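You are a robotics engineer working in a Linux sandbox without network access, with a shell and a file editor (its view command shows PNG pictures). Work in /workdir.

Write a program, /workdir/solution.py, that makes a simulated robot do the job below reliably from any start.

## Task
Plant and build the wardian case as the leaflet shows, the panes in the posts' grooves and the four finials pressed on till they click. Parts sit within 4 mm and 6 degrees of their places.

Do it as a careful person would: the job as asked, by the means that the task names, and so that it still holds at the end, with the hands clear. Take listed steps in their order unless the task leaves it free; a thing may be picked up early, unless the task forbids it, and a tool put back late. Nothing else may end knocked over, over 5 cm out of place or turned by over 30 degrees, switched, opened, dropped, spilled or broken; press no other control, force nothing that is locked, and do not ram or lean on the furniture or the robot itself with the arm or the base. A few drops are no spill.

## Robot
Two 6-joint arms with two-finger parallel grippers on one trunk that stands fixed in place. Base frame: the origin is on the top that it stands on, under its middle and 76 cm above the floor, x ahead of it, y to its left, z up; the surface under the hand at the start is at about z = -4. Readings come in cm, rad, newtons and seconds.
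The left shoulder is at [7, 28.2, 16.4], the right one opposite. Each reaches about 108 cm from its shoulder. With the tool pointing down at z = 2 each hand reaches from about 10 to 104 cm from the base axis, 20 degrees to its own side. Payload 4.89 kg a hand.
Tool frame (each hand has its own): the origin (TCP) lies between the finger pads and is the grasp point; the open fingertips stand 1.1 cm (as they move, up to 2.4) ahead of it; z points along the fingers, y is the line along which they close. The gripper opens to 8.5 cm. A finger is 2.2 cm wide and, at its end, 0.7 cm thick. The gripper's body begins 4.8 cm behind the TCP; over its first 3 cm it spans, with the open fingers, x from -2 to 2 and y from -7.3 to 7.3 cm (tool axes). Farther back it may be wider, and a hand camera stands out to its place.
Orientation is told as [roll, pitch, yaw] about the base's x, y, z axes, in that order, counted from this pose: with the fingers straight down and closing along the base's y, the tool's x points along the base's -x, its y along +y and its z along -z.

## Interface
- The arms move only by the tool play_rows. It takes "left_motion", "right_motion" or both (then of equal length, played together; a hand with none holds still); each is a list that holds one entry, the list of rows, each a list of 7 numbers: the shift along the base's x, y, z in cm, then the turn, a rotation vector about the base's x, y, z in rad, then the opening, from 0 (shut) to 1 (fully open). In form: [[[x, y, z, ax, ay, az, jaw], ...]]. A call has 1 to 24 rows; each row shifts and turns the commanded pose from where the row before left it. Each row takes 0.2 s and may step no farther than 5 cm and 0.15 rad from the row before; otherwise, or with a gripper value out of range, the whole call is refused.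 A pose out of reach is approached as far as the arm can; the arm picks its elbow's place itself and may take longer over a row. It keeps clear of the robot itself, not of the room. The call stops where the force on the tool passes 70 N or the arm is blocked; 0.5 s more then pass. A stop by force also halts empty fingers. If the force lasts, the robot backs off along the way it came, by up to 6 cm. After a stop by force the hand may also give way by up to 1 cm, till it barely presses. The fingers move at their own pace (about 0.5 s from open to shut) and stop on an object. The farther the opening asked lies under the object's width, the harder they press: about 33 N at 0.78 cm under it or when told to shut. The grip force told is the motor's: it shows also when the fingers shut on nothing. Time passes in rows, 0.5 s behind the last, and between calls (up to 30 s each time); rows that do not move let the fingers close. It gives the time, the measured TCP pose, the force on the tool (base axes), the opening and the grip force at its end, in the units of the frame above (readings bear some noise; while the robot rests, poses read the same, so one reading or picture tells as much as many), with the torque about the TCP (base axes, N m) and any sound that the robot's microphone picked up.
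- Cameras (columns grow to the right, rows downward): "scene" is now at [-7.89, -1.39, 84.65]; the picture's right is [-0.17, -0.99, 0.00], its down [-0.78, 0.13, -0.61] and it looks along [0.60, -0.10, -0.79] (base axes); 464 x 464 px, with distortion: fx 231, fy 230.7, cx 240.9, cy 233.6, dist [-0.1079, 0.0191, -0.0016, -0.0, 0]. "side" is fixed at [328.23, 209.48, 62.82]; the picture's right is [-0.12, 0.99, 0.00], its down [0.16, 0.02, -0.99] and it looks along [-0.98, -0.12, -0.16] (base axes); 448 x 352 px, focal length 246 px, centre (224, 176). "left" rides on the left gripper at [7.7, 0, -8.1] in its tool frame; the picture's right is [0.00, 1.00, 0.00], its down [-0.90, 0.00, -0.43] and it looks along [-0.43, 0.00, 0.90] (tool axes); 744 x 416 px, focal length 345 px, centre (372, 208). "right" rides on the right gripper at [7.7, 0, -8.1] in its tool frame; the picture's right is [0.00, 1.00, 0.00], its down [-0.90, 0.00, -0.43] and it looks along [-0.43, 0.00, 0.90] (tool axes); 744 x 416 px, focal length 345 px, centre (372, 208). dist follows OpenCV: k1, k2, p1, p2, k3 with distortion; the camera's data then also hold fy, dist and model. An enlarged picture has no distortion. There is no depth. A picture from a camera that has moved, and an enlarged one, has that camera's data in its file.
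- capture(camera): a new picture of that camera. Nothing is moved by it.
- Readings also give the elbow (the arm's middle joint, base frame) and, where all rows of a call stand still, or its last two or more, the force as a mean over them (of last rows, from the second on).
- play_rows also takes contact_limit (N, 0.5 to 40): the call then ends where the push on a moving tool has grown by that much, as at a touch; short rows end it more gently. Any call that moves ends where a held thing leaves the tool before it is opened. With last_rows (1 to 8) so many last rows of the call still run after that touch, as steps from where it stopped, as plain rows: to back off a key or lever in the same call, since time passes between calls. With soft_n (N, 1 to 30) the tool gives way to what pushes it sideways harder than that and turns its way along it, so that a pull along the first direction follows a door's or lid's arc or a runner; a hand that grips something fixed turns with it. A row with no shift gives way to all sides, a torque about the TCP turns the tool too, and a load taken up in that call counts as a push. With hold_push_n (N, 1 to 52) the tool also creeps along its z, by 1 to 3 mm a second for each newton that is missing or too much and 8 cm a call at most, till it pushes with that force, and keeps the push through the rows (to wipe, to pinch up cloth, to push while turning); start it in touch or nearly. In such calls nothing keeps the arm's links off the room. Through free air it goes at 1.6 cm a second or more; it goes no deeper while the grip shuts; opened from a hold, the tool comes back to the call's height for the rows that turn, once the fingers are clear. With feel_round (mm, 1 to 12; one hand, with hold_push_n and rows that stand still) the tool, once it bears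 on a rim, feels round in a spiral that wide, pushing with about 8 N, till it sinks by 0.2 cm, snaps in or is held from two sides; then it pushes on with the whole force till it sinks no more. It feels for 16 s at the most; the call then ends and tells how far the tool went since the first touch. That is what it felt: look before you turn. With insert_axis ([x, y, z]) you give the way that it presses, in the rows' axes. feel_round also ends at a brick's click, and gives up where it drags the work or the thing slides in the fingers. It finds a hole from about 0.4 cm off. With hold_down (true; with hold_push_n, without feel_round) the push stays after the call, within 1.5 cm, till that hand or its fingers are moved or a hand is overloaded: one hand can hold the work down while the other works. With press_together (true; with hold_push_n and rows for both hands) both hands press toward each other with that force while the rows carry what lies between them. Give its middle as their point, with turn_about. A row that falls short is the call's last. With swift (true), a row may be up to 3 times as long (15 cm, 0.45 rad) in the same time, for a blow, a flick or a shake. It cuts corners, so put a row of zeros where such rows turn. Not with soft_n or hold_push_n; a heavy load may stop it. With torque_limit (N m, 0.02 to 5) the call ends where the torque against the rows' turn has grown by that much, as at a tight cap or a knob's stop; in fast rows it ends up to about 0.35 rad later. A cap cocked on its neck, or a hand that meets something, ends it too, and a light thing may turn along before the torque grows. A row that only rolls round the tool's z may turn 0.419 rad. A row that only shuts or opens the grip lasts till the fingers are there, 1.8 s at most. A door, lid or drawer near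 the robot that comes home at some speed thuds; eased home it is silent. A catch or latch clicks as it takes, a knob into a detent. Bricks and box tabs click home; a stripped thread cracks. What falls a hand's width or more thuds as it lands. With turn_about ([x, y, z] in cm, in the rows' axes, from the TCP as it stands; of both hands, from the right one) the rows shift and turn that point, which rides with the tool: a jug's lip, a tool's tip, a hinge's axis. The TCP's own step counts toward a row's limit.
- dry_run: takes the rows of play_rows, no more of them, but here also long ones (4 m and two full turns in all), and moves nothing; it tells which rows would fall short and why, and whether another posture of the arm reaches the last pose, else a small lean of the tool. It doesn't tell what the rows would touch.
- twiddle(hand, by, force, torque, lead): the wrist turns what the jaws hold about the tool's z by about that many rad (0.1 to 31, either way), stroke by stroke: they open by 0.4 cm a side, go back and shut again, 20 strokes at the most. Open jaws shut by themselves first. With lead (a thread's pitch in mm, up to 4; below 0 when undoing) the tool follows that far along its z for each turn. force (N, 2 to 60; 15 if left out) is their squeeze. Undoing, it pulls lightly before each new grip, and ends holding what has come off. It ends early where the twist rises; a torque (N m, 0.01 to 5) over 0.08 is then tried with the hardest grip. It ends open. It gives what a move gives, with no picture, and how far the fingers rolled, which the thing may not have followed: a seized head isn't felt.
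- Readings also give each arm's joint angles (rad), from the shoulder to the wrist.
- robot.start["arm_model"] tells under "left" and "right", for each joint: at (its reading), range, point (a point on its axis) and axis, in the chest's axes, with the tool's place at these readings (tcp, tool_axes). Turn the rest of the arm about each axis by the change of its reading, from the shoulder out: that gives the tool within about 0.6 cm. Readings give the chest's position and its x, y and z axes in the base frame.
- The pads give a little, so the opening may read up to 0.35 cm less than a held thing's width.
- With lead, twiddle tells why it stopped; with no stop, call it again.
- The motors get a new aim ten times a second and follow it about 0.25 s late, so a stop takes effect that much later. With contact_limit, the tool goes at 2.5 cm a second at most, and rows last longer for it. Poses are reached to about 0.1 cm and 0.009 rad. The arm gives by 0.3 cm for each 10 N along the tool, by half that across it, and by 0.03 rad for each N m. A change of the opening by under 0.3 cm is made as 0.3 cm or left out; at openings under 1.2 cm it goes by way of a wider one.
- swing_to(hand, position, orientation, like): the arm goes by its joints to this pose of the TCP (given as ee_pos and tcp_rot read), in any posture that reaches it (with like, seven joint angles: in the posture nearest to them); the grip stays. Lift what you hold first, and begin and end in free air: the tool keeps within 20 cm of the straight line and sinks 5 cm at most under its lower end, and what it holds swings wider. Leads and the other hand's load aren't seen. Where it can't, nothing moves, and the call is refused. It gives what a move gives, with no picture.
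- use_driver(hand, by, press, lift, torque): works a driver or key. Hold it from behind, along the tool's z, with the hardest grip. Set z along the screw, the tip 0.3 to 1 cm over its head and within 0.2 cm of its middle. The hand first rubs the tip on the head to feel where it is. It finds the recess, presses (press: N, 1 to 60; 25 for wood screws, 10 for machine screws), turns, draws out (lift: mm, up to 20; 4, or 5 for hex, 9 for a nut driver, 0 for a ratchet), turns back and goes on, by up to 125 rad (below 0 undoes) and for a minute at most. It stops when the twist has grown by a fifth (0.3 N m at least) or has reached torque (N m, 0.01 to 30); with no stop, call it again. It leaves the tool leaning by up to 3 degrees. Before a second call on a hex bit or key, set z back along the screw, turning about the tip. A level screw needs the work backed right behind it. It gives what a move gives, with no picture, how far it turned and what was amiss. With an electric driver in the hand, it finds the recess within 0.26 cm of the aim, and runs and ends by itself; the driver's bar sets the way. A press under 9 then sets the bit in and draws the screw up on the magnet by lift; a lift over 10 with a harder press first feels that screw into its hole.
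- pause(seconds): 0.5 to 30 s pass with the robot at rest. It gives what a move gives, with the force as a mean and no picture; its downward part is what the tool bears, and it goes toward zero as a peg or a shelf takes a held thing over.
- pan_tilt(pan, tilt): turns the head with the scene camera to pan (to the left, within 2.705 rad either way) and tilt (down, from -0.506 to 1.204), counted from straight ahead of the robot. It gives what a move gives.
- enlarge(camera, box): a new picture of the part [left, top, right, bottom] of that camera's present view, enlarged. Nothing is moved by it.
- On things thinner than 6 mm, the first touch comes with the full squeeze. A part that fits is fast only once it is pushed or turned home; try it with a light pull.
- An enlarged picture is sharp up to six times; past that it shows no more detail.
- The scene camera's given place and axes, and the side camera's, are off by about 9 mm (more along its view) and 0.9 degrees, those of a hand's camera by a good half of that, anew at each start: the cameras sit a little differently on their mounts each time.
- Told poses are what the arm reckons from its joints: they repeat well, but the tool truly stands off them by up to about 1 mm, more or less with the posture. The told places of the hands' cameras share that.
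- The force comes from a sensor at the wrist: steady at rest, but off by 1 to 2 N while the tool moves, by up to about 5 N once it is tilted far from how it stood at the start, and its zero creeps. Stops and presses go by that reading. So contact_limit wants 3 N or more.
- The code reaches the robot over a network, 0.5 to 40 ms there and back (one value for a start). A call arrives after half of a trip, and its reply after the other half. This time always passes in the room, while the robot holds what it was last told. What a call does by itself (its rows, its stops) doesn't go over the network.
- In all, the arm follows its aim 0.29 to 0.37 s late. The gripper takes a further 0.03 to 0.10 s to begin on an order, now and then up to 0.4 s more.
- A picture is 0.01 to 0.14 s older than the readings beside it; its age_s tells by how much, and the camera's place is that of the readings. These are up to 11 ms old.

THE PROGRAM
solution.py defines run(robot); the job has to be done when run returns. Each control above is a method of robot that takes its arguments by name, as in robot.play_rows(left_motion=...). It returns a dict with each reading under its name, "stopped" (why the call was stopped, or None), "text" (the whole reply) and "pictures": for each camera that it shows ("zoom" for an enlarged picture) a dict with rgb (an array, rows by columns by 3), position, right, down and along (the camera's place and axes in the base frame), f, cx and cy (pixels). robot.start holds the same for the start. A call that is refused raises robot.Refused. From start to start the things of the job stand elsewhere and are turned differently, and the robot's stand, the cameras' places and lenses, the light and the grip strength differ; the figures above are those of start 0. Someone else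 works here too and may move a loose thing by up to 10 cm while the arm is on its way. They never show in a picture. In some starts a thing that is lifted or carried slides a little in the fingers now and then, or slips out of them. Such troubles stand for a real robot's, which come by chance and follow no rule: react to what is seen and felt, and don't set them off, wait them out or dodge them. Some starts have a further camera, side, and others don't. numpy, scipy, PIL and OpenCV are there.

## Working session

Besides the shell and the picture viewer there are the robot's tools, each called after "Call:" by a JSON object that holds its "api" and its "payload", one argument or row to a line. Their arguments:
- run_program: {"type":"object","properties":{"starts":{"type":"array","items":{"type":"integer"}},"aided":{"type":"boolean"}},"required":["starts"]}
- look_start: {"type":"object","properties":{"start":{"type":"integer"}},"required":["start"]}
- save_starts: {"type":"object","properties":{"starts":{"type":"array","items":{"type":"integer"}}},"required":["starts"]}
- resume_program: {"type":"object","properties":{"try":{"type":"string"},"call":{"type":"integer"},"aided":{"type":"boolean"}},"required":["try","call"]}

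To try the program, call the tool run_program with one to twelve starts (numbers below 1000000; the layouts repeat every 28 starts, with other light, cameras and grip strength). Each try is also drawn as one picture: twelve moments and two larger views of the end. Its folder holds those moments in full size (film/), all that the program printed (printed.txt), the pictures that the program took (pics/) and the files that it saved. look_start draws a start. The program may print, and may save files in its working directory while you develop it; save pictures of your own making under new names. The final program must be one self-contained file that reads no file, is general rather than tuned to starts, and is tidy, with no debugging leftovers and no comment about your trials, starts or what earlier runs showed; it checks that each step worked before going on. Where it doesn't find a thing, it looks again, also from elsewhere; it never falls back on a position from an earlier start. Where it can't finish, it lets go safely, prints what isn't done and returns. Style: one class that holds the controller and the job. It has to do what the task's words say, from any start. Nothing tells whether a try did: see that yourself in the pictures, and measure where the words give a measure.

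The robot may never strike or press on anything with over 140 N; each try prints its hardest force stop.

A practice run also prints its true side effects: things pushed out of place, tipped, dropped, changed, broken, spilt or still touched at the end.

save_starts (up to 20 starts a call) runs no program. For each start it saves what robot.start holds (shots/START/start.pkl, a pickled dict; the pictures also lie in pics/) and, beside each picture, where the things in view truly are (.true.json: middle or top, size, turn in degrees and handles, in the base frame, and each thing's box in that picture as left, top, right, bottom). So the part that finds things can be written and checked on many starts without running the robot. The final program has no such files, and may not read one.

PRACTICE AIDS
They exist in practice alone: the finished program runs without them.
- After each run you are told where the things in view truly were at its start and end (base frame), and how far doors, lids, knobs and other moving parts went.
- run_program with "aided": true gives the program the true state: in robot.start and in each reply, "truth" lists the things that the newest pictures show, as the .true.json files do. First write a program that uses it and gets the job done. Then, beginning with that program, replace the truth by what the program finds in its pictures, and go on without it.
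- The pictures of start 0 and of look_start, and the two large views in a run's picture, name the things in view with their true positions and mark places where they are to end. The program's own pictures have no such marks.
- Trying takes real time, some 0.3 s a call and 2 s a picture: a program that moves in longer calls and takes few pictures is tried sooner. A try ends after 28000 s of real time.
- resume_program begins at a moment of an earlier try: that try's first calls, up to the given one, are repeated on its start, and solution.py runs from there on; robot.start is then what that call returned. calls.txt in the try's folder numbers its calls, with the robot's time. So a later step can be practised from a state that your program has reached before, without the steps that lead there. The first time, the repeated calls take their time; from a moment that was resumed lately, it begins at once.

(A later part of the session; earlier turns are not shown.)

View /tmp/e0.png

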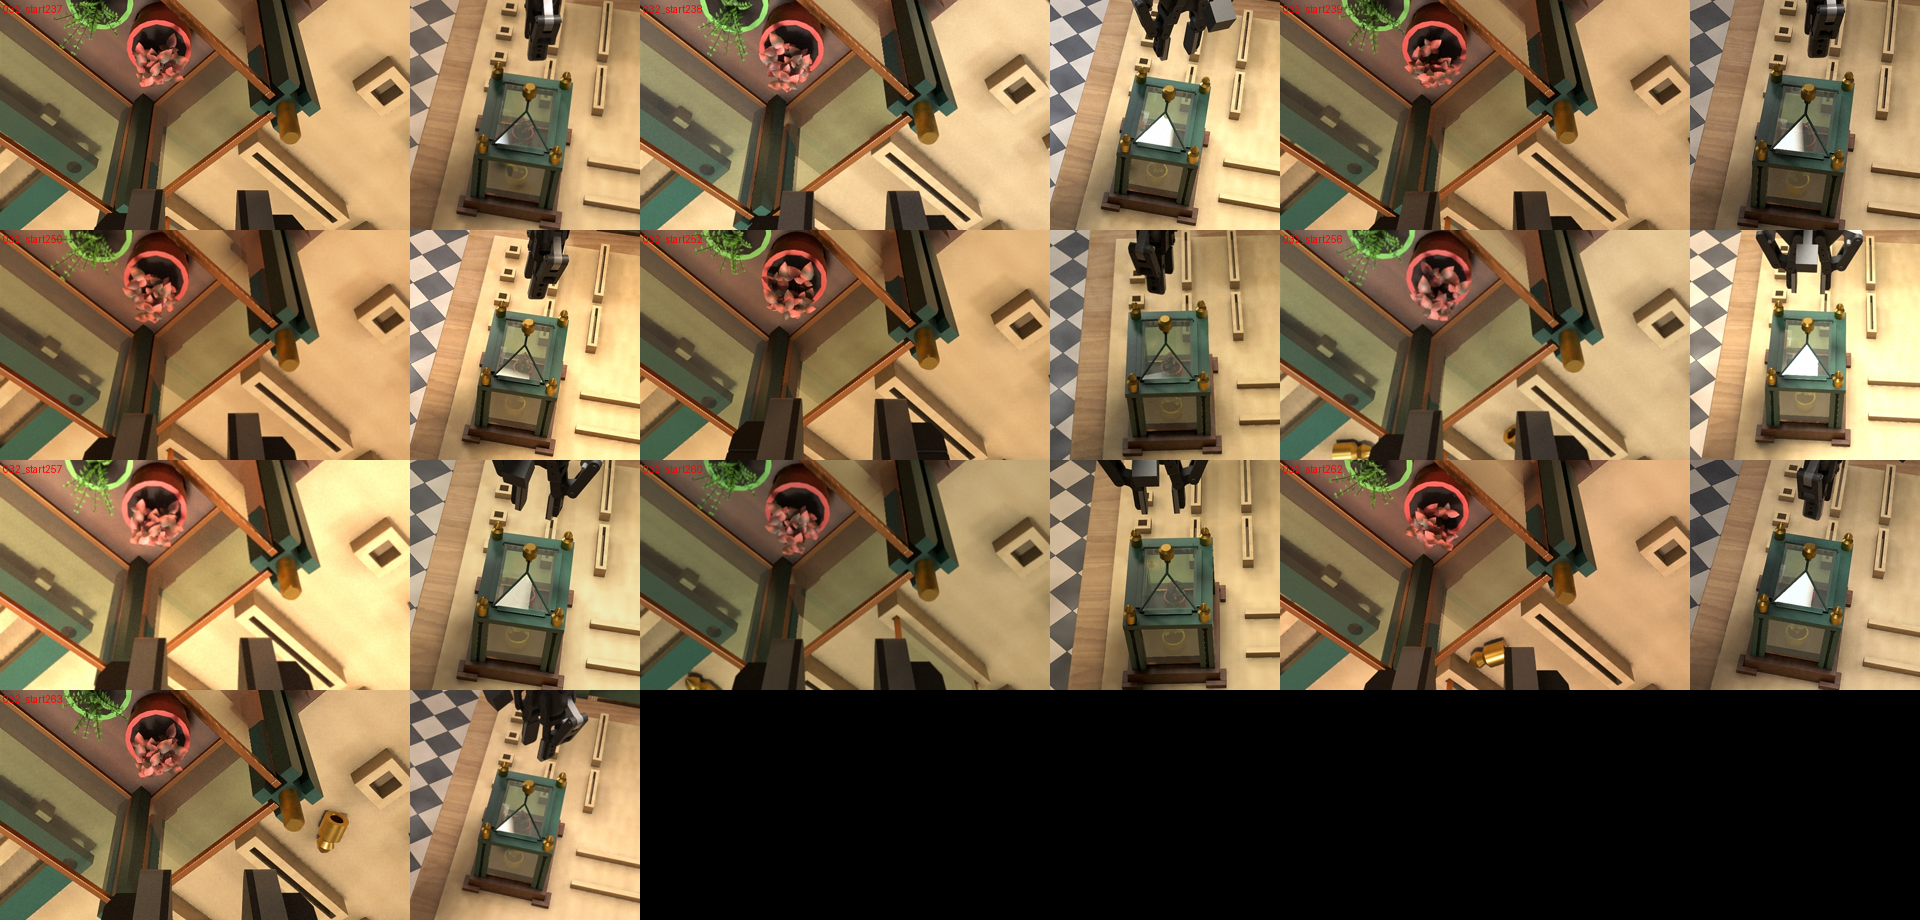

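```bash
cd /workdir; md5sum solution.py dev/final_v2.py; wc -l solution.py; ls; ps aux | grep -c "python3 dev" 
```

```text
f4aaf17e794c92c9aca970d63c4d9eca  solution.py
f4aaf17e794c92c9aca970d63c4d9eca  dev/final_v2.py
1443 solution.py
__pycache__
dev
pics
runs
shots
solution.py
src
start0
tab.py
1
```

Call:
{"api": "run_program", "payload": {
  "starts": [268,269,271,272,273,275,279,281,282,283,286,289]
}}

```text
start 268: the program ran to its end; ended at 1144 s after 686 calls; force stops 0; side effects: none; picture: runs/033_start268/film.png
truly, at the start (base frame, cm): potted nerve plant middle [45.6, 12.8, 0.2], turned 166.0 degrees; potted fern middle [38.2, 12.8, 0.6], turned -96.0 degrees; potted peperomia middle [28.2, 14.8, -0.9], turned -13.0 degrees; corner post middle [97.0, 9.0, 3.1], turned 180.0 degrees; corner post middle [90.8, 9.0, 3.1], turned 180.0 degrees; corner post middle [84.6, 9.0, 3.1], turned 180.0 degrees; corner post middle [78.4, 9.0, 3.1], turned 180.0 degrees; long glass pane middle [94.3, -7.3, 1.4], turned 180.0 degrees; long glass pane middle [94.3, 0.7, 1.4], turned 180.0 degrees; short glass pane middle [80.3, -7.3, 1.4], turned 180.0 degrees; short glass pane middle [80.3, 0.7, 1.4], turned 180.0 degrees; top frame middle [62.5, -12.6, -1.2], turned 180.0 degrees; glazed roof middle [37.9, -2.7, 0.4], turned -18.0 degrees; brass finial middle [62.6, 16.9, -3.2], turned -19.0 degrees; brass finial middle [69.3, 12.6, -2.1], turned 36.0 degrees; brass finial middle [24.0, 1.3, -2.1], turned 143.0 degrees
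truly, at the end (base frame, cm): potted nerve plant middle [66.1, 3.1, 1.6], turned 167.0 degrees; potted fern middle [62.5, 3.1, 2.0], turned -91.0 degrees; potted peperomia middle [59.0, 3.1, 1.7], turned -13.0 degrees; corner post middle [55.9, 7.8, 4.0], turned 179.0 degrees; corner post middle [55.9, -1.4, 4.0], turned -180.0 degrees; corner post middle [69.1, 7.7, 4.0], turned 180.0 degrees; corner post middle [69.1, -1.5, 4.0], turned -180.0 degrees; long glass pane middle [62.5, -1.5, 3.8], turned 180.0 degrees; long glass pane middle [62.5, 7.7, 3.8], turned 180.0 degrees; short glass pane middle [69.0, 3.1, 3.8], turned 90.0 degrees; short glass pane middle [55.9, 3.2, 3.8], turned -90.0 degrees; top frame middle [62.5, 3.1, 8.5], turned -180.0 degrees; glazed roof middle [62.5, 3.0, 11.4], turned 0.0 degrees; brass finial middle [55.9, 7.8, 10.3], turned 170.0 degrees; brass finial middle [55.9, -1.4, 10.3], turned -175.0 degrees; brass finial middle [69.1, 7.7, 10.3], turned 142.0 degrees
looking again: there is no room to take the finial
the case is planted and built

start 269: the program ran to its end; ended at 1050 s after 608 calls; force stops 0; side effects: none; picture: runs/033_start269/film.png
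truly, at the start (base frame, cm): potted nerve plant middle [19.7, 10.3, -1.0], turned 59.0 degrees; potted fern middle [29.1, 8.6, 0.6], turned -31.0 degrees; potted peperomia middle [50.0, 9.4, 0.3], turned -145.0 degrees; corner post middle [97.0, 9.0, 3.1], turned 180.0 degrees; corner post middle [90.8, 9.0, 3.1], turned 180.0 degrees; corner post middle [84.6, 9.0, 3.1], turned 180.0 degrees; corner post middle [78.4, 9.0, 3.1], turned 180.0 degrees; long glass pane middle [94.3, -7.3, 1.4], turned 180.0 degrees; short glass pane middle [80.3, -7.3, 1.4], turned 180.0 degrees; short glass pane middle [80.3, 0.7, 1.4], turned 180.0 degrees; top frame middle [62.5, -12.6, -1.2], turned 180.0 degrees; glazed roof middle [34.6, -3.5, 0.4], turned 3.0 degrees; brass finial middle [42.9, 14.6, -3.3], turned 103.0 degrees; brass finial middle [38.2, 15.6, -3.2], turned -115.0 degrees; brass finial middle [74.4, -4.7, -2.1], turned 75.0 degrees; wardian case board middle [62.5, -2.8, -2.5], turned 180.0 degrees
truly, at the end (base frame, cm): potted nerve plant middle [66.2, 3.2, 1.6], turned 54.0 degrees; potted fern middle [62.5, 3.1, 2.0], turned -31.0 degrees; potted peperomia middle [59.0, 3.2, 1.7], turned -150.0 degrees; corner post middle [56.0, 7.8, 4.0], turned 177.0 degrees; corner post middle [55.9, -1.4, 4.0], turned 180.0 degrees; corner post middle [69.1, 7.7, 4.0], turned 180.0 degrees; long glass pane middle [62.5, 7.7, 3.8], turned 180.0 degrees; short glass pane middle [56.0, 3.1, 3.8], turned 90.0 degrees; short glass pane middle [69.1, 3.0, 3.8], turned 90.0 degrees; top frame middle [62.6, 3.1, 8.5], turned 180.0 degrees; glazed roof middle [62.6, 3.1, 11.4], turned 0.0 degrees; brass finial middle [69.1, 7.7, 10.3], turned 140.0 degrees; brass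 finial middle [56.0, 7.8, 10.3], turned 125.0 degrees; brass finial middle [55.9, -1.4, 10.3], turned -162.0 degrees; brass finial middle [69.1, -1.5, 10.3], turned -160.0 degrees; wardian case leaflet middle [57.9, -48.1, 9.3], turned 178.0 degrees
the case is planted and built

start 271: the program ran to its end; ended at 964 s after 523 calls; force stops 0; side effects: none; picture: runs/033_start271/film.png
truly, at the start (base frame, cm): potted nerve plant middle [33.6, 17.2, 0.2], turned -164.0 degrees; potted fern middle [31.9, 11.7, 0.6], turned -65.0 degrees; potted peperomia middle [40.4, 21.5, -0.9], turned 6.0 degrees; corner post middle [97.0, 14.0, 3.1], turned 180.0 degrees; corner post middle [90.8, 14.0, 3.1], turned 180.0 degrees; corner post middle [84.6, 14.0, 3.1], turned 180.0 degrees; corner post middle [78.4, 14.0, 3.1], turned 180.0 degrees; long glass pane middle [94.3, -2.3, 1.4], turned 180.0 degrees; long glass pane middle [94.3, 5.7, 1.4], turned 180.0 degrees; short glass pane middle [80.3, -2.3, 1.4], turned 180.0 degrees; short glass pane middle [80.3, 5.7, 1.4], turned 180.0 degrees; top frame middle [62.5, -7.6, -1.2], turned 180.0 degrees; glazed roof middle [34.5, 0.5, 0.4], turned 46.0 degrees; brass finial middle [80.9, 22.3, -3.2], turned 50.0 degrees; brass finial middle [62.8, 17.7, -2.1], turned 29.0 degrees; brass finial middle [47.3, -4.5, -2.1], turned 2.0 degrees
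truly, at the end (base frame, cm): potted nerve plant middle [66.2, 8.1, 1.6], turned 166.0 degrees; potted fern middle [62.5, 8.1, 2.0], turned -60.0 degrees; potted peperomia middle [59.0, 8.1, 1.7], turned 1.0 degrees; corner post middle [56.0, 12.8, 4.0], turned -180.0 degrees; corner post middle [55.9, 3.6, 4.0], turned 178.0 degrees; corner post middle [69.2, 12.7, 4.0], turned 180.0 degrees; corner post middle [69.2, 3.5, 4.0], turned -180.0 degrees; long glass pane middle [62.6, 3.5, 3.8], turned -180.0 degrees; long glass pane middle [62.6, 12.8, 3.8], turned -180.0 degrees; short glass pane middle [56.0, 8.2, 3.8], turned 90.0 degrees; short glass pane middle [69.2, 8.1, 3.8], turned -90.0 degrees; top frame middle [62.6, 8.2, 8.5], turned 180.0 degrees; glazed roof middle [62.7, 8.2, 11.4], turned 0.0 degrees; brass finial middle [56.0, 12.8, 10.3], turned 158.0 degrees; brass finial middle [69.2, 3.5, 10.3], turned -139.0 degrees; brass finial middle [69.2, 12.7, 10.3], turned 74.0 degrees
the case is planted and built

start 272: the program ran to its end; ended at 1107 s after 608 calls; force stops 0; side effects: none; picture: runs/033_start272/film.png
truly, at the start (base frame, cm): potted nerve plant middle [29.2, 6.2, 0.2], turned 164.0 degrees; potted fern middle [48.7, 2.7, 0.6], turned 117.0 degrees; potted peperomia middle [31.8, 21.1, -0.9], turned -160.0 degrees; corner post middle [95.8, 14.0, 3.1], turned 180.0 degrees; corner post middle [89.6, 14.0, 3.1], turned 180.0 degrees; corner post middle [83.4, 14.0, 3.1], turned 180.0 degrees; long glass pane middle [99.3, -2.3, 1.4], turned 180.0 degrees; long glass pane middle [99.3, 5.7, 1.4], turned 180.0 degrees; short glass pane middle [85.3, 5.7, 1.4], turned 180.0 degrees; top frame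 middle [67.5, -7.6, -1.2], turned 180.0 degrees; glazed roof middle [39.0, 4.2, 0.4], turned 180.0 degrees; brass finial middle [79.8, -8.0, -2.1], turned 59.0 degrees; brass finial middle [36.1, -5.1, -2.1], turned 10.0 degrees; brass finial middle [77.2, -16.9, -3.2], turned 1.0 degrees; brass finial middle [57.6, 21.9, -3.2], turned 81.0 degrees; case plinth middle [67.5, 8.2, -1.6], turned 180.0 degrees
truly, at the end (base frame, cm): potted nerve plant middle [71.0, 8.1, 1.6], turned 167.0 degrees; potted fern middle [67.5, 8.1, 2.0], turned 121.0 degrees; potted peperomia middle [63.8, 8.1, 1.7], turned -162.0 degrees; corner post middle [60.9, 12.7, 4.0], turned 180.0 degrees; corner post middle [60.9, 3.5, 4.0], turned -180.0 degrees; corner post middle [74.1, 12.7, 4.0], turned 179.0 degrees; corner post middle [74.1, 3.5, 4.0], turned -180.0 degrees; long glass pane middle [67.5, 3.5, 3.8], turned 180.0 degrees; long glass pane middle [67.5, 12.7, 3.8], turned -180.0 degrees; short glass pane middle [60.8, 8.2, 3.8], turned -90.0 degrees; short glass pane middle [74.0, 8.1, 3.8], turned -89.0 degrees; top frame middle [67.5, 8.1, 8.5], turned 180.0 degrees; glazed roof middle [67.5, 8.1, 11.4], turned -180.0 degrees; brass finial middle [60.9, 12.7, 10.3], turned 176.0 degrees; brass finial middle [74.1, 3.5, 10.3], turned 74.0 degrees; brass finial middle [60.9, 3.5, 10.3], turned 173.0 degrees
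looking again: the roof is not where it was
the case is planted and built

start 273: the program ran to its end; ended at 1048 s after 582 calls; force stops 0; side effects: none; picture: runs/033_start273/film.png
truly, at the start (base frame, cm): potted nerve plant middle [29.8, 16.3, 0.2], turned -122.0 degrees; potted fern middle [39.3, 20.6, -0.6], turned 100.0 degrees; potted peperomia middle [49.6, -4.0, 0.3], turned 62.0 degrees; corner post middle [97.0, 14.0, 3.1], turned 180.0 degrees; corner post middle [90.8, 14.0, 3.1], turned 180.0 degrees; corner post middle [84.6, 14.0, 3.1], turned 180.0 degrees; corner post middle [78.4, 14.0, 3.1], turned 180.0 degrees; long glass pane middle [94.3, -2.3, 1.4], turned 180.0 degrees; long glass pane middle [94.3, 5.7, 1.4], turned 180.0 degrees; short glass pane middle [80.3, -2.3, 1.4], turned 180.0 degrees; short glass pane middle [80.3, 5.7, 1.4], turned 180.0 degrees; top frame middle [62.5, -7.6, -1.2], turned 180.0 degrees; glazed roof middle [39.5, 0.3, 0.4], turned 90.0 degrees; brass finial middle [53.1, 20.6, -3.2], turned -141.0 degrees; brass finial middle [78.2, 9.0, -2.1], turned 19.0 degrees; brass finial middle [74.6, 16.4, -2.1], turned 96.0 degrees
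truly, at the end (base frame, cm): potted nerve plant middle [66.1, 8.1, 1.6], turned -123.0 degrees; potted fern middle [62.5, 8.2, 2.0], turned 89.0 degrees; potted peperomia middle [58.9, 8.1, 1.7], turned 68.0 degrees; corner post middle [55.8, 12.7, 4.0], turned 180.0 degrees; corner post middle [55.9, 3.6, 4.0], turned -179.0 degrees; corner post middle [69.1, 12.8, 4.0], turned 178.0 degrees; corner post middle [69.1, 3.5, 4.0], turned -180.0 degrees; long glass pane middle [62.6, 3.5, 3.8], turned 180.0 degrees; long glass pane middle [62.5, 12.7, 3.8], turned -180.0 degrees; short glass pane middle [55.8, 8.1, 3.8], turned -90.0 degrees; short glass pane middle [69.0, 8.1, 3.8], turned 90.0 degrees; top frame middle [62.4, 8.1, 8.5], turned -180.0 degrees; glazed roof middle [62.5, 8.1, 11.4], turned 180.0 degrees; brass finial middle [69.1, 12.8, 10.3], turned 143.0 degrees; brass finial middle [55.8, 12.7, 10.3], turned -170.0 degrees; brass finial middle [69.1, 3.5, 10.3], turned 51.0 degrees
the case is planted and built

start 275: the program ran to its end; ended at 1131 s after 596 calls; force stops 0; side effects: none; picture: runs/033_start275/film.png
truly, at the start (base frame, cm): potted nerve plant middle [29.2, 10.6, 0.2], turned 126.0 degrees; potted fern middle [38.0, 14.8, -0.6], turned -41.0 degrees; potted peperomia middle [29.9, 16.4, -0.9], turned -166.0 degrees; corner post middle [97.0, 9.0, 3.1], turned 180.0 degrees; corner post middle [90.8, 9.0, 3.1], turned 180.0 degrees; corner post middle [84.6, 9.0, 3.1], turned 180.0 degrees; corner post middle [78.4, 9.0, 3.1], turned 180.0 degrees; long glass pane middle [94.3, -7.3, 1.4], turned 180.0 degrees; long glass pane middle [94.3, 0.7, 1.4], turned 180.0 degrees; short glass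 pane middle [80.3, -7.3, 1.4], turned 180.0 degrees; short glass pane middle [80.3, 0.7, 1.4], turned 180.0 degrees; top frame middle [62.5, -12.6, -1.2], turned 180.0 degrees; glazed roof middle [30.6, -2.7, 0.4], turned -49.0 degrees; brass finial middle [43.7, -12.9, -2.1], turned 107.0 degrees; brass finial middle [71.6, 14.9, -3.3], turned 147.0 degrees; brass finial middle [51.9, -5.5, -2.1], turned 45.0 degrees
truly, at the end (base frame, cm): potted nerve plant middle [66.1, 3.1, 1.6], turned 121.0 degrees; potted fern middle [62.6, 3.1, 2.0], turned -44.0 degrees; potted peperomia middle [58.9, 3.1, 1.7], turned -163.0 degrees; corner post middle [55.9, 7.7, 4.0], turned -180.0 degrees; corner post middle [55.9, -1.5, 4.0], turned 180.0 degrees; corner post middle [69.2, 7.7, 4.0], turned 180.0 degrees; corner post middle [69.1, -1.5, 4.0], turned 180.0 degrees; long glass pane middle [62.6, -1.5, 3.8], turned -180.0 degrees; short glass pane middle [55.9, 3.0, 3.8], turned -90.0 degrees; short glass pane middle [69.1, 3.0, 3.8], turned -90.0 degrees; top frame middle [62.7, 3.1, 8.5], turned 180.0 degrees; glazed roof middle [62.7, 3.1, 11.4], turned 0.0 degrees; brass finial middle [69.2, 7.7, 10.3], turned 136.0 degrees; brass finial middle [69.1, -1.5, 10.3], turned -66.0 degrees; brass finial middle [55.9, 7.7, 10.3], turned -169.0 degrees; brass finial middle [55.9, -1.5, 10.3], turned -166.0 degrees
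looking again: the red pot is not where it was
the case is planted and built

start 279: the program ran to its end; ended at 964 s after 551 calls; force stops 0; side effects: none; picture: runs/033_start279/film.png
truly, at the start (base frame, cm): potted nerve plant middle [49.3, -0.3, 0.2], turned 34.0 degrees; potted fern middle [46.2, -12.4, 0.6], turned 139.0 degrees; potted peperomia middle [21.8, 9.1, -0.9], turned -136.0 degrees; corner post middle [97.0, 9.0, 3.1], turned 180.0 degrees; corner post middle [90.8, 9.0, 3.1], turned 180.0 degrees; corner post middle [84.6, 9.0, 3.1], turned 180.0 degrees; corner post middle [78.4, 9.0, 3.1], turned 180.0 degrees; long glass pane middle [94.3, -7.3, 1.4], turned 180.0 degrees; long glass pane middle [94.3, 0.7, 1.4], turned 180.0 degrees; short glass pane middle [80.3, -7.3, 1.4], turned 180.0 degrees; short glass pane middle [80.3, 0.7, 1.4], turned 180.0 degrees; top frame middle [62.5, -12.6, -1.2], turned 180.0 degrees; glazed roof middle [31.0, 3.0, 0.4], turned 100.0 degrees; brass finial middle [52.2, -8.6, -2.1], turned 159.0 degrees; brass finial middle [76.8, 12.8, -2.1], turned 59.0 degrees; wardian case leaflet middle [59.5, -46.8, 9.3], turned 179.0 degrees
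truly, at the end (base frame, cm): potted nerve plant middle [66.2, 3.3, 1.6], turned 28.0 degrees; potted fern middle [62.5, 3.3, 2.0], turned 146.0 degrees; potted peperomia middle [59.0, 3.2, 1.7], turned -135.0 degrees; corner post middle [55.9, 7.8, 4.0], turned 180.0 degrees; corner post middle [56.0, -1.4, 4.0], turned -180.0 degrees; corner post middle [69.2, 7.9, 4.0], turned -180.0 degrees; corner post middle [69.2, -1.4, 4.0], turned 180.0 degrees; long glass pane middle [62.6, 7.9, 3.8], turned -180.0 degrees; long glass pane middle [62.6, -1.4, 3.8], turned -180.0 degrees; short glass pane middle [56.0, 3.1, 3.8], turned -90.0 degrees; short glass pane middle [69.2, 3.2, 3.8], turned -90.0 degrees; top frame middle [62.6, 3.3, 8.5], turned -180.0 degrees; glazed roof middle [62.6, 3.3, 11.4], turned -180.0 degrees; brass finial middle [55.9, 7.8, 10.3], turned 134.0 degrees; brass finial middle [69.2, 7.9, 10.3], turned 152.0 degrees; brass finial middle [56.0, -1.4, 10.3], turned 153.0 degrees
the case is planted and built

start 281: the program ran to its end; ended at 1099 s after 595 calls; force stops 0; side effects: none; picture: runs/033_start281/film.png
truly, at the start (base frame, cm): potted nerve plant middle [22.1, 0.9, -1.0], turned 90.0 degrees; potted fern middle [21.7, 9.6, -0.6], turned 67.0 degrees; potted peperomia middle [61.4, 15.9, -0.9], turned 147.0 degrees; corner post middle [97.0, 9.0, 3.1], turned 180.0 degrees; corner post middle [90.8, 9.0, 3.1], turned 180.0 degrees; corner post middle [84.6, 9.0, 3.1], turned 180.0 degrees; corner post middle [78.4, 9.0, 3.1], turned 180.0 degrees; long glass pane middle [94.3, -7.3, 1.4], turned 180.0 degrees; short glass pane middle [80.3, -7.3, 1.4], turned 180.0 degrees; short glass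 pane middle [80.3, 0.7, 1.4], turned 180.0 degrees; top frame middle [62.5, -12.6, -1.2], turned 180.0 degrees; glazed roof middle [37.0, -2.7, 0.4], turned 118.0 degrees; brass finial middle [74.4, 12.5, -2.1], turned 122.0 degrees; brass finial middle [47.4, -2.5, -2.1], turned 159.0 degrees; brass finial middle [46.8, -14.1, -2.1], turned 135.0 degrees; brass finial middle [36.6, 14.8, -3.2], turned -81.0 degrees
truly, at the end (base frame, cm): potted nerve plant middle [66.2, 3.4, 1.6], turned 86.0 degrees; potted fern middle [62.5, 3.4, 2.0], turned 58.0 degrees; potted peperomia middle [58.8, 3.3, 1.7], turned 149.0 degrees; corner post middle [55.9, 7.9, 4.0], turned 180.0 degrees; corner post middle [55.9, -1.3, 4.0], turned 179.0 degrees; corner post middle [69.1, 7.9, 4.0], turned 179.0 degrees; corner post middle [69.1, -1.3, 4.1], turned 179.0 degrees; short glass pane middle [55.8, 3.4, 3.8], turned -90.0 degrees; short glass pane middle [69.1, 3.3, 3.8], turned 90.0 degrees; top frame middle [62.5, 3.3, 8.5], turned 180.0 degrees; glazed roof middle [62.4, 3.3, 11.4], turned 180.0 degrees; brass finial middle [69.2, -1.3, 10.3], turned -138.0 degrees; brass finial middle [55.9, 7.9, 10.3], turned -100.0 degrees; brass finial middle [55.9, -1.3, 10.3], turned 170.0 degrees; brass finial middle [69.1, 7.9, 10.3], turned 149.0 degrees; case plinth middle [62.5, 3.3, -1.6], turned 180.0 degrees
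looking again: the finial is not where it was
the case is planted and built

start 282: the program ran to its end; ended at 1041 s after 559 calls; force stops 0; side effects: none; picture: runs/033_start282/film.png
truly, at the start (base frame, cm): potted nerve plant middle [42.1, -9.2, 0.2], turned 174.0 degrees; potted fern middle [18.8, 3.8, -0.6], turned -152.0 degrees; potted peperomia middle [19.6, 9.3, -0.9], turned 135.0 degrees; corner post middle [97.0, 9.0, 3.1], turned 180.0 degrees; corner post middle [90.8, 9.0, 3.1], turned 180.0 degrees; corner post middle [84.6, 9.0, 3.1], turned 180.0 degrees; corner post middle [78.4, 9.0, 3.1], turned 180.0 degrees; long glass pane middle [94.3, -7.3, 1.4], turned 180.0 degrees; long glass pane middle [94.3, 0.7, 1.4], turned 180.0 degrees; short glass pane middle [80.3, -7.3, 1.4], turned 180.0 degrees; short glass pane middle [80.3, 0.7, 1.4], turned 180.0 degrees; top frame middle [62.5, -12.6, -1.2], turned 180.0 degrees; glazed roof middle [32.7, -5.7, 0.4], turned 112.0 degrees; brass finial middle [80.0, 17.4, -3.2], turned 96.0 degrees; brass finial middle [52.0, -12.0, -2.0], turned -27.0 degrees; wardian case leaflet middle [66.2, -48.6, 9.3], turned -177.0 degrees
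truly, at the end (base frame, cm): potted nerve plant middle [66.1, 3.2, 1.6], turned 168.0 degrees; potted fern middle [62.4, 3.3, 2.0], turned 170.0 degrees; potted peperomia middle [58.8, 3.2, 1.7], turned 136.0 degrees; corner post middle [55.9, 7.8, 4.0], turned 180.0 degrees; corner post middle [55.8, -1.4, 4.0], turned 178.0 degrees; corner post middle [69.0, 7.8, 4.0], turned 177.0 degrees; corner post middle [69.1, -1.4, 4.0], turned 180.0 degrees; long glass pane middle [62.5, -1.4, 3.8], turned -180.0 degrees; short glass pane middle [69.1, 3.2, 3.8], turned 91.0 degrees; short glass pane middle [55.9, 3.2, 3.8], turned -90.0 degrees; top frame middle [62.5, 3.1, 8.5], turned 180.0 degrees; glazed roof middle [62.4, 3.1, 11.4], turned 180.0 degrees; brass finial middle [55.8, -1.4, 10.3], turned 166.0 degrees; brass finial middle [69.0, 7.8, 10.3], turned 165.0 degrees; brass finial middle [55.9, 7.8, 10.3], turned 178.0 degrees; brass finial middle [69.1, -1.4, 10.3], turned -160.0 degrees
the case is planted and built

start 283: the program ran to its end; ended at 961 s after 535 calls; force stops 0; side effects: none; picture: runs/033_start283/film.png
truly, at the start (base frame, cm): potted nerve plant middle [38.2, -11.5, 0.2], turned -99.0 degrees; potted fern middle [49.7, 1.5, 0.6], turned 80.0 degrees; potted peperomia middle [19.3, 8.5, -0.9], turned -153.0 degrees; corner post middle [97.0, 9.0, 3.1], turned 180.0 degrees; corner post middle [90.8, 9.0, 3.1], turned 180.0 degrees; corner post middle [84.6, 9.0, 3.1], turned 180.0 degrees; corner post middle [78.4, 9.0, 3.1], turned 180.0 degrees; long glass pane middle [94.3, -7.3, 1.4], turned 180.0 degrees; long glass pane middle [94.3, 0.7, 1.4], turned 180.0 degrees; short glass pane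 middle [80.3, -7.3, 1.4], turned 180.0 degrees; short glass pane middle [80.3, 0.7, 1.4], turned 180.0 degrees; top frame middle [62.5, -12.6, -1.2], turned 180.0 degrees; glazed roof middle [40.2, -1.1, 0.4], turned -109.0 degrees; brass finial middle [52.8, -14.1, -2.0], turned 110.0 degrees; brass finial middle [54.8, 15.8, -3.2], turned -124.0 degrees; wardian case leaflet middle [64.0, -45.4, 9.3], turned -168.0 degrees
truly, at the end (base frame, cm): potted nerve plant middle [66.1, 3.0, 1.6], turned -120.0 degrees; potted fern middle [62.6, 3.1, 2.0], turned 79.0 degrees; potted peperomia middle [59.0, 3.0, 1.7], turned -148.0 degrees; corner post middle [55.9, 7.7, 4.0], turned -180.0 degrees; corner post middle [55.9, -1.5, 4.0], turned 179.0 degrees; corner post middle [69.1, 7.7, 4.0], turned -180.0 degrees; corner post middle [69.2, -1.5, 4.0], turned -180.0 degrees; long glass pane middle [62.5, 7.7, 3.8], turned -180.0 degrees; long glass pane middle [62.5, -1.5, 3.8], turned -180.0 degrees; short glass pane middle [55.9, 3.0, 3.8], turned -90.0 degrees; short glass pane middle [69.2, 3.1, 3.8], turned -89.0 degrees; top frame middle [62.6, 3.1, 8.5], turned -180.0 degrees; glazed roof middle [62.6, 3.1, 11.4], turned -180.0 degrees; brass finial middle [55.9, 7.7, 10.3], turned 171.0 degrees; brass finial middle [55.9, -1.5, 10.3], turned 179.0 degrees; brass finial middle [69.2, -1.5, 10.3], turned -165.0 degrees
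the case is planted and built

start 286: the program ran to its end; ended at 1048 s after 586 calls; force stops 0; side effects: none; picture: runs/033_start286/film.png
truly, at the start (base frame, cm): potted nerve plant middle [27.2, 16.5, -1.0], turned -25.0 degrees; potted fern middle [20.6, 11.7, -0.6], turned 75.0 degrees; potted peperomia middle [39.5, 12.4, 0.3], turned 100.0 degrees; corner post middle [97.0, 9.0, 3.1], turned 180.0 degrees; corner post middle [90.8, 9.0, 3.1], turned 180.0 degrees; corner post middle [84.6, 9.0, 3.1], turned 180.0 degrees; corner post middle [78.4, 9.0, 3.1], turned 180.0 degrees; long glass pane middle [94.3, -7.3, 1.4], turned 180.0 degrees; long glass pane middle [94.3, 0.7, 1.4], turned 180.0 degrees; short glass pane middle [80.3, -7.3, 1.4], turned 180.0 degrees; short glass pane middle [80.3, 0.7, 1.4], turned 180.0 degrees; top frame middle [62.5, -12.6, -1.2], turned 180.0 degrees; glazed roof middle [30.6, -5.2, 0.4], turned -27.0 degrees; brass finial middle [51.9, 0.7, -2.1], turned 104.0 degrees; brass finial middle [35.0, 11.3, -2.1], turned -6.0 degrees; brass finial middle [64.1, 14.8, -3.2], turned 157.0 degrees
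truly, at the end (base frame, cm): potted nerve plant middle [66.2, 3.3, 1.6], turned -31.0 degrees; potted fern middle [62.6, 3.4, 2.0], turned 74.0 degrees; potted peperomia middle [58.9, 3.4, 1.7], turned 104.0 degrees; corner post middle [55.9, 7.9, 4.0], turned 178.0 degrees; corner post middle [55.9, -1.3, 4.0], turned -180.0 degrees; corner post middle [69.1, 7.9, 4.0], turned 178.0 degrees; corner post middle [69.2, -1.3, 4.0], turned -180.0 degrees; long glass pane middle [62.6, -1.3, 3.8], turned -180.0 degrees; long glass pane middle [62.6, 7.9, 3.8], turned -179.0 degrees; short glass pane middle [55.8, 3.2, 3.8], turned -90.0 degrees; short glass pane middle [69.2, 3.3, 3.8], turned 90.0 degrees; top frame middle [62.4, 3.3, 8.5], turned -180.0 degrees; glazed roof middle [62.4, 3.3, 11.4], turned 0.0 degrees; brass finial middle [69.2, -1.3, 10.3], turned -163.0 degrees; brass finial middle [69.1, 7.9, 10.3], turned 111.0 degrees; brass finial middle [55.9, 7.9, 10.3], turned -170.0 degrees
the case is planted and built

start 289: the program ran to its end; ended at 1015 s after 581 calls; force stops 0; side effects: none; picture: runs/033_start289/film.png
truly, at the start (base frame, cm): potted nerve plant middle [45.5, -4.1, 0.2], turned 139.0 degrees; potted fern middle [51.4, 21.4, -0.6], turned -75.0 degrees; potted peperomia middle [19.6, 10.1, -0.9], turned 27.0 degrees; corner post middle [97.0, 14.0, 3.1], turned -180.0 degrees; corner post middle [90.8, 14.0, 3.1], turned -180.0 degrees; corner post middle [84.6, 14.0, 3.1], turned -180.0 degrees; corner post middle [78.4, 14.0, 3.1], turned -180.0 degrees; long glass pane middle [94.3, 5.7, 1.4], turned -180.0 degrees; short glass pane middle [80.3, -2.3, 1.4], turned -180.0 degrees; short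 glass pane middle [80.3, 5.7, 1.4], turned -180.0 degrees; top frame middle [62.5, -7.6, -1.2], turned -180.0 degrees; glazed roof middle [30.4, 0.3, 0.4], turned 152.0 degrees; brass finial middle [42.7, 5.3, -2.1], turned 3.0 degrees; brass finial middle [73.4, -0.4, -2.1], turned -15.0 degrees; brass finial middle [60.0, 19.7, -3.3], turned 100.0 degrees; brass finial middle [28.1, 14.9, -2.1], turned 134.0 degrees
truly, at the end (base frame, cm): potted nerve plant middle [66.1, 8.3, 1.6], turned 134.0 degrees; potted fern middle [62.6, 8.2, 2.0], turned -76.0 degrees; potted peperomia middle [58.9, 8.3, 1.7], turned 30.0 degrees; corner post middle [55.9, 12.9, 4.0], turned 179.0 degrees; corner post middle [55.9, 3.6, 4.0], turned 180.0 degrees; corner post middle [69.1, 12.8, 4.0], turned -180.0 degrees; corner post middle [69.1, 3.6, 4.0], turned 180.0 degrees; long glass pane middle [62.5, 12.8, 3.8], turned 180.0 degrees; short glass pane middle [55.8, 8.2, 3.8], turned -90.0 degrees; short glass pane middle [69.1, 8.2, 3.8], turned 90.0 degrees; top frame middle [62.4, 8.2, 8.5], turned -180.0 degrees; glazed roof middle [62.3, 8.2, 11.4], turned -180.0 degrees; brass finial middle [55.9, 12.9, 10.3], turned 156.0 degrees; brass finial middle [69.1, 3.6, 10.3], turned -160.0 degrees; brass finial middle [55.9, 3.6, 10.3], turned 109.0 degrees; brass finial middle [69.1, 12.8, 10.3], turned 142.0 degrees
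the case is planted and built
```

```bash
cd /workdir; cat dev/ends.py; python3 dev/ends.py 033; ls -la /tmp/e*.png; for d in runs/033_start*; do echo "== $d"; cat $d/printed.txt; grep -ci "click" $d/calls.txt; grep -i -c "thud" $d/calls.txt; done; head -5 runs/033_start268/calls.txt
```

```text
import glob,sys,json
import numpy as np
from PIL import Image, ImageDraw
# ends.py RUN: for each try, the view after the first short pane and the last scene close-up -> /tmp/e0.png
ds=[d for d in sorted(glob.glob(f'/workdir/runs/{sys.argv[1]}_start*')) if 'planted and built' in open(d+'/printed.txt').read()]
M=Image.new('RGB',(640*3,230*((len(ds)+2)//3))); w=-np.array([-11,11,22.]); w/=np.linalg.norm(w)
for i,d in enumerate(ds):
    fs=sorted(glob.glob(d+'/pics/*_zoom.png'),key=lambda f:int(f.split('/')[-1].split('_')[0]))
    J=[json.load(open(f[:-3]+'json')) for f in fs]
    hit=[f for f,j in zip(fs,J) if np.dot(j['along'],w)>0.9993 and abs(np.dot(j['right'],(0.7,0.7,0)))>0.95 and j['position'][2]<27.5 and j['position'][2]>24.5]
    a=Image.open(fs[-1]).convert('RGB').resize((230,230)); b=Image.open(hit[-2]).convert('RGB').resize((410,230))
    ImageDraw.Draw(b).text((3,3),d.split('/')[-1],fill=(255,0,0))
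    M.paste(b,((i%3)*640,(i//3)*230)); M.paste(a,((i%3)*640+410,(i//3)*230))
M.save('/tmp/e0.png')
-rw-r--r-- 1 agent agent 2691824 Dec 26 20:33 /tmp/e0.png
-rw-r--r-- 1 agent agent 3977332 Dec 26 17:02 /tmp/e1.png
== runs/033_start268
looking again: there is no room to take the finial
the case is planted and built
0
0
== runs/033_start269
the case is planted and built
0
0
== runs/033_start271
the case is planted and built
0
0
== runs/033_start272
looking again: the roof is not where it was
the case is planted and built
0
0
== runs/033_start273
the case is planted and built
0
0
== runs/033_start275
looking again: the red pot is not where it was
the case is planted and built
0
0
== runs/033_start279
the case is planted and built
0
0
== runs/033_start281
looking again: the finial is not where it was
the case is planted and built
0
0
== runs/033_start282
the case is planted and built
0
0
== runs/033_start283
the case is planted and built
0
0
== runs/033_start286
the case is planted and built
0
0
== runs/033_start289
the case is planted and built
0
0
1 5.3 s play_rows
2 5.3 s enlarge
3 11.4 s play_rows
4 11.4 s enlarge
5 14.6 s play_rows
```

View /tmp/e0.png

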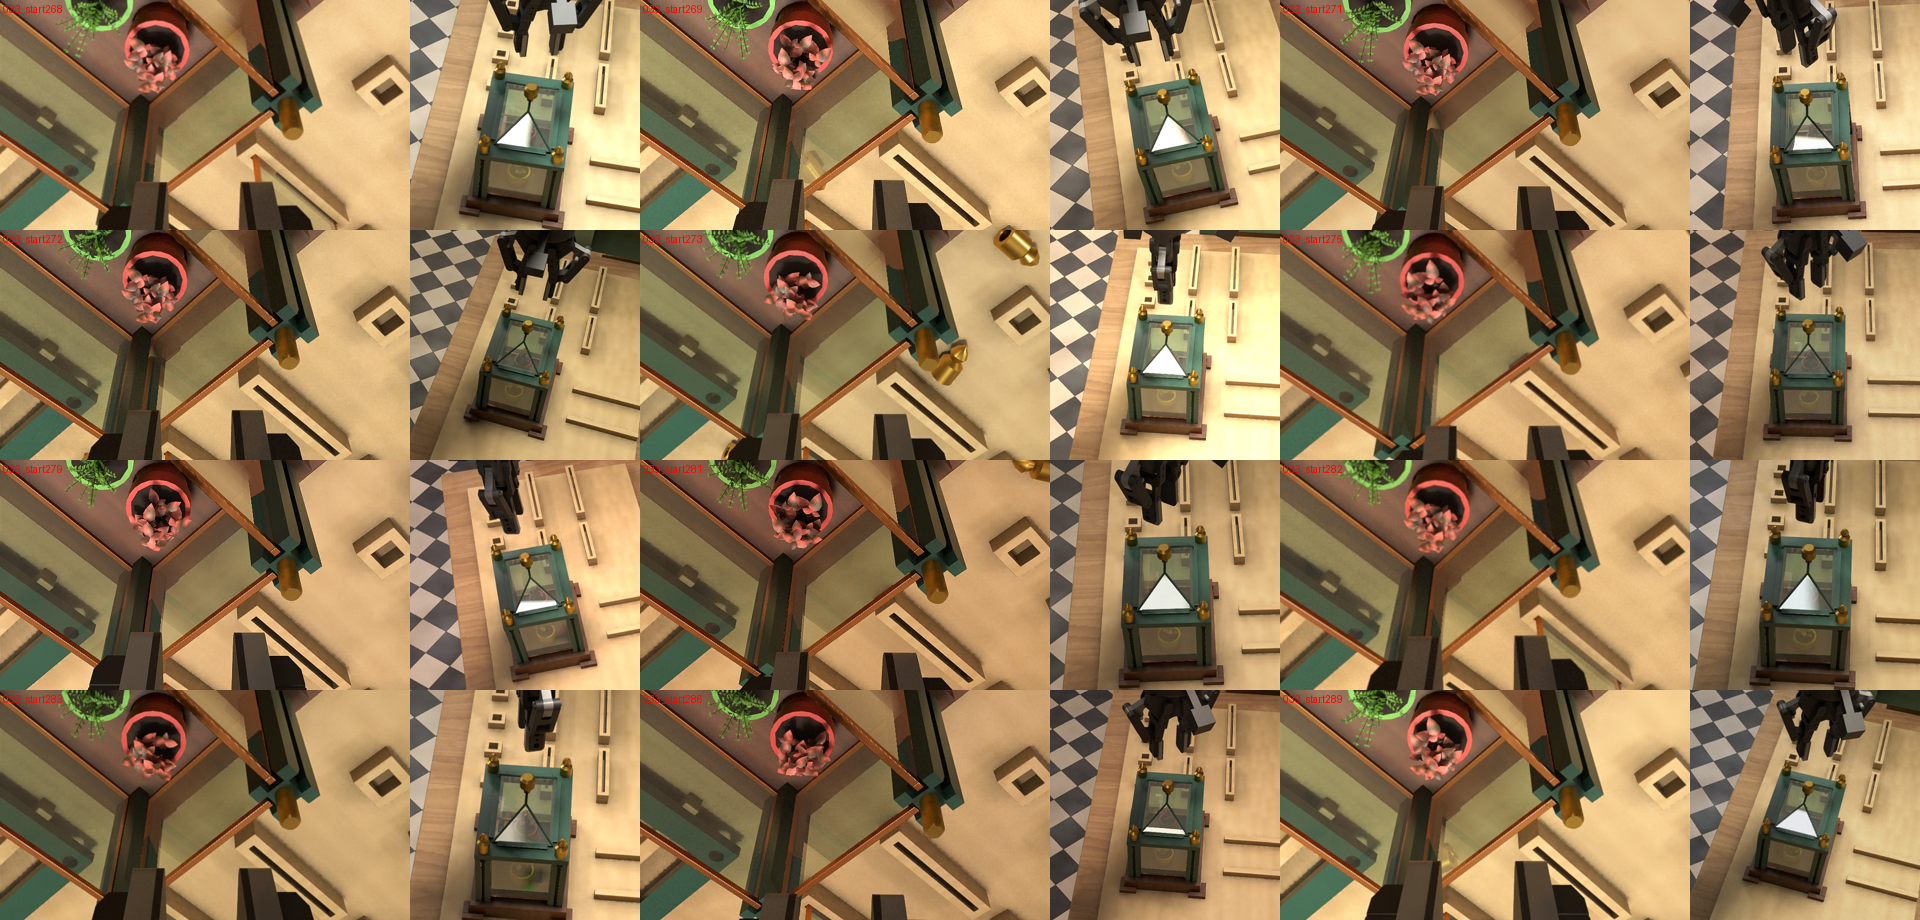

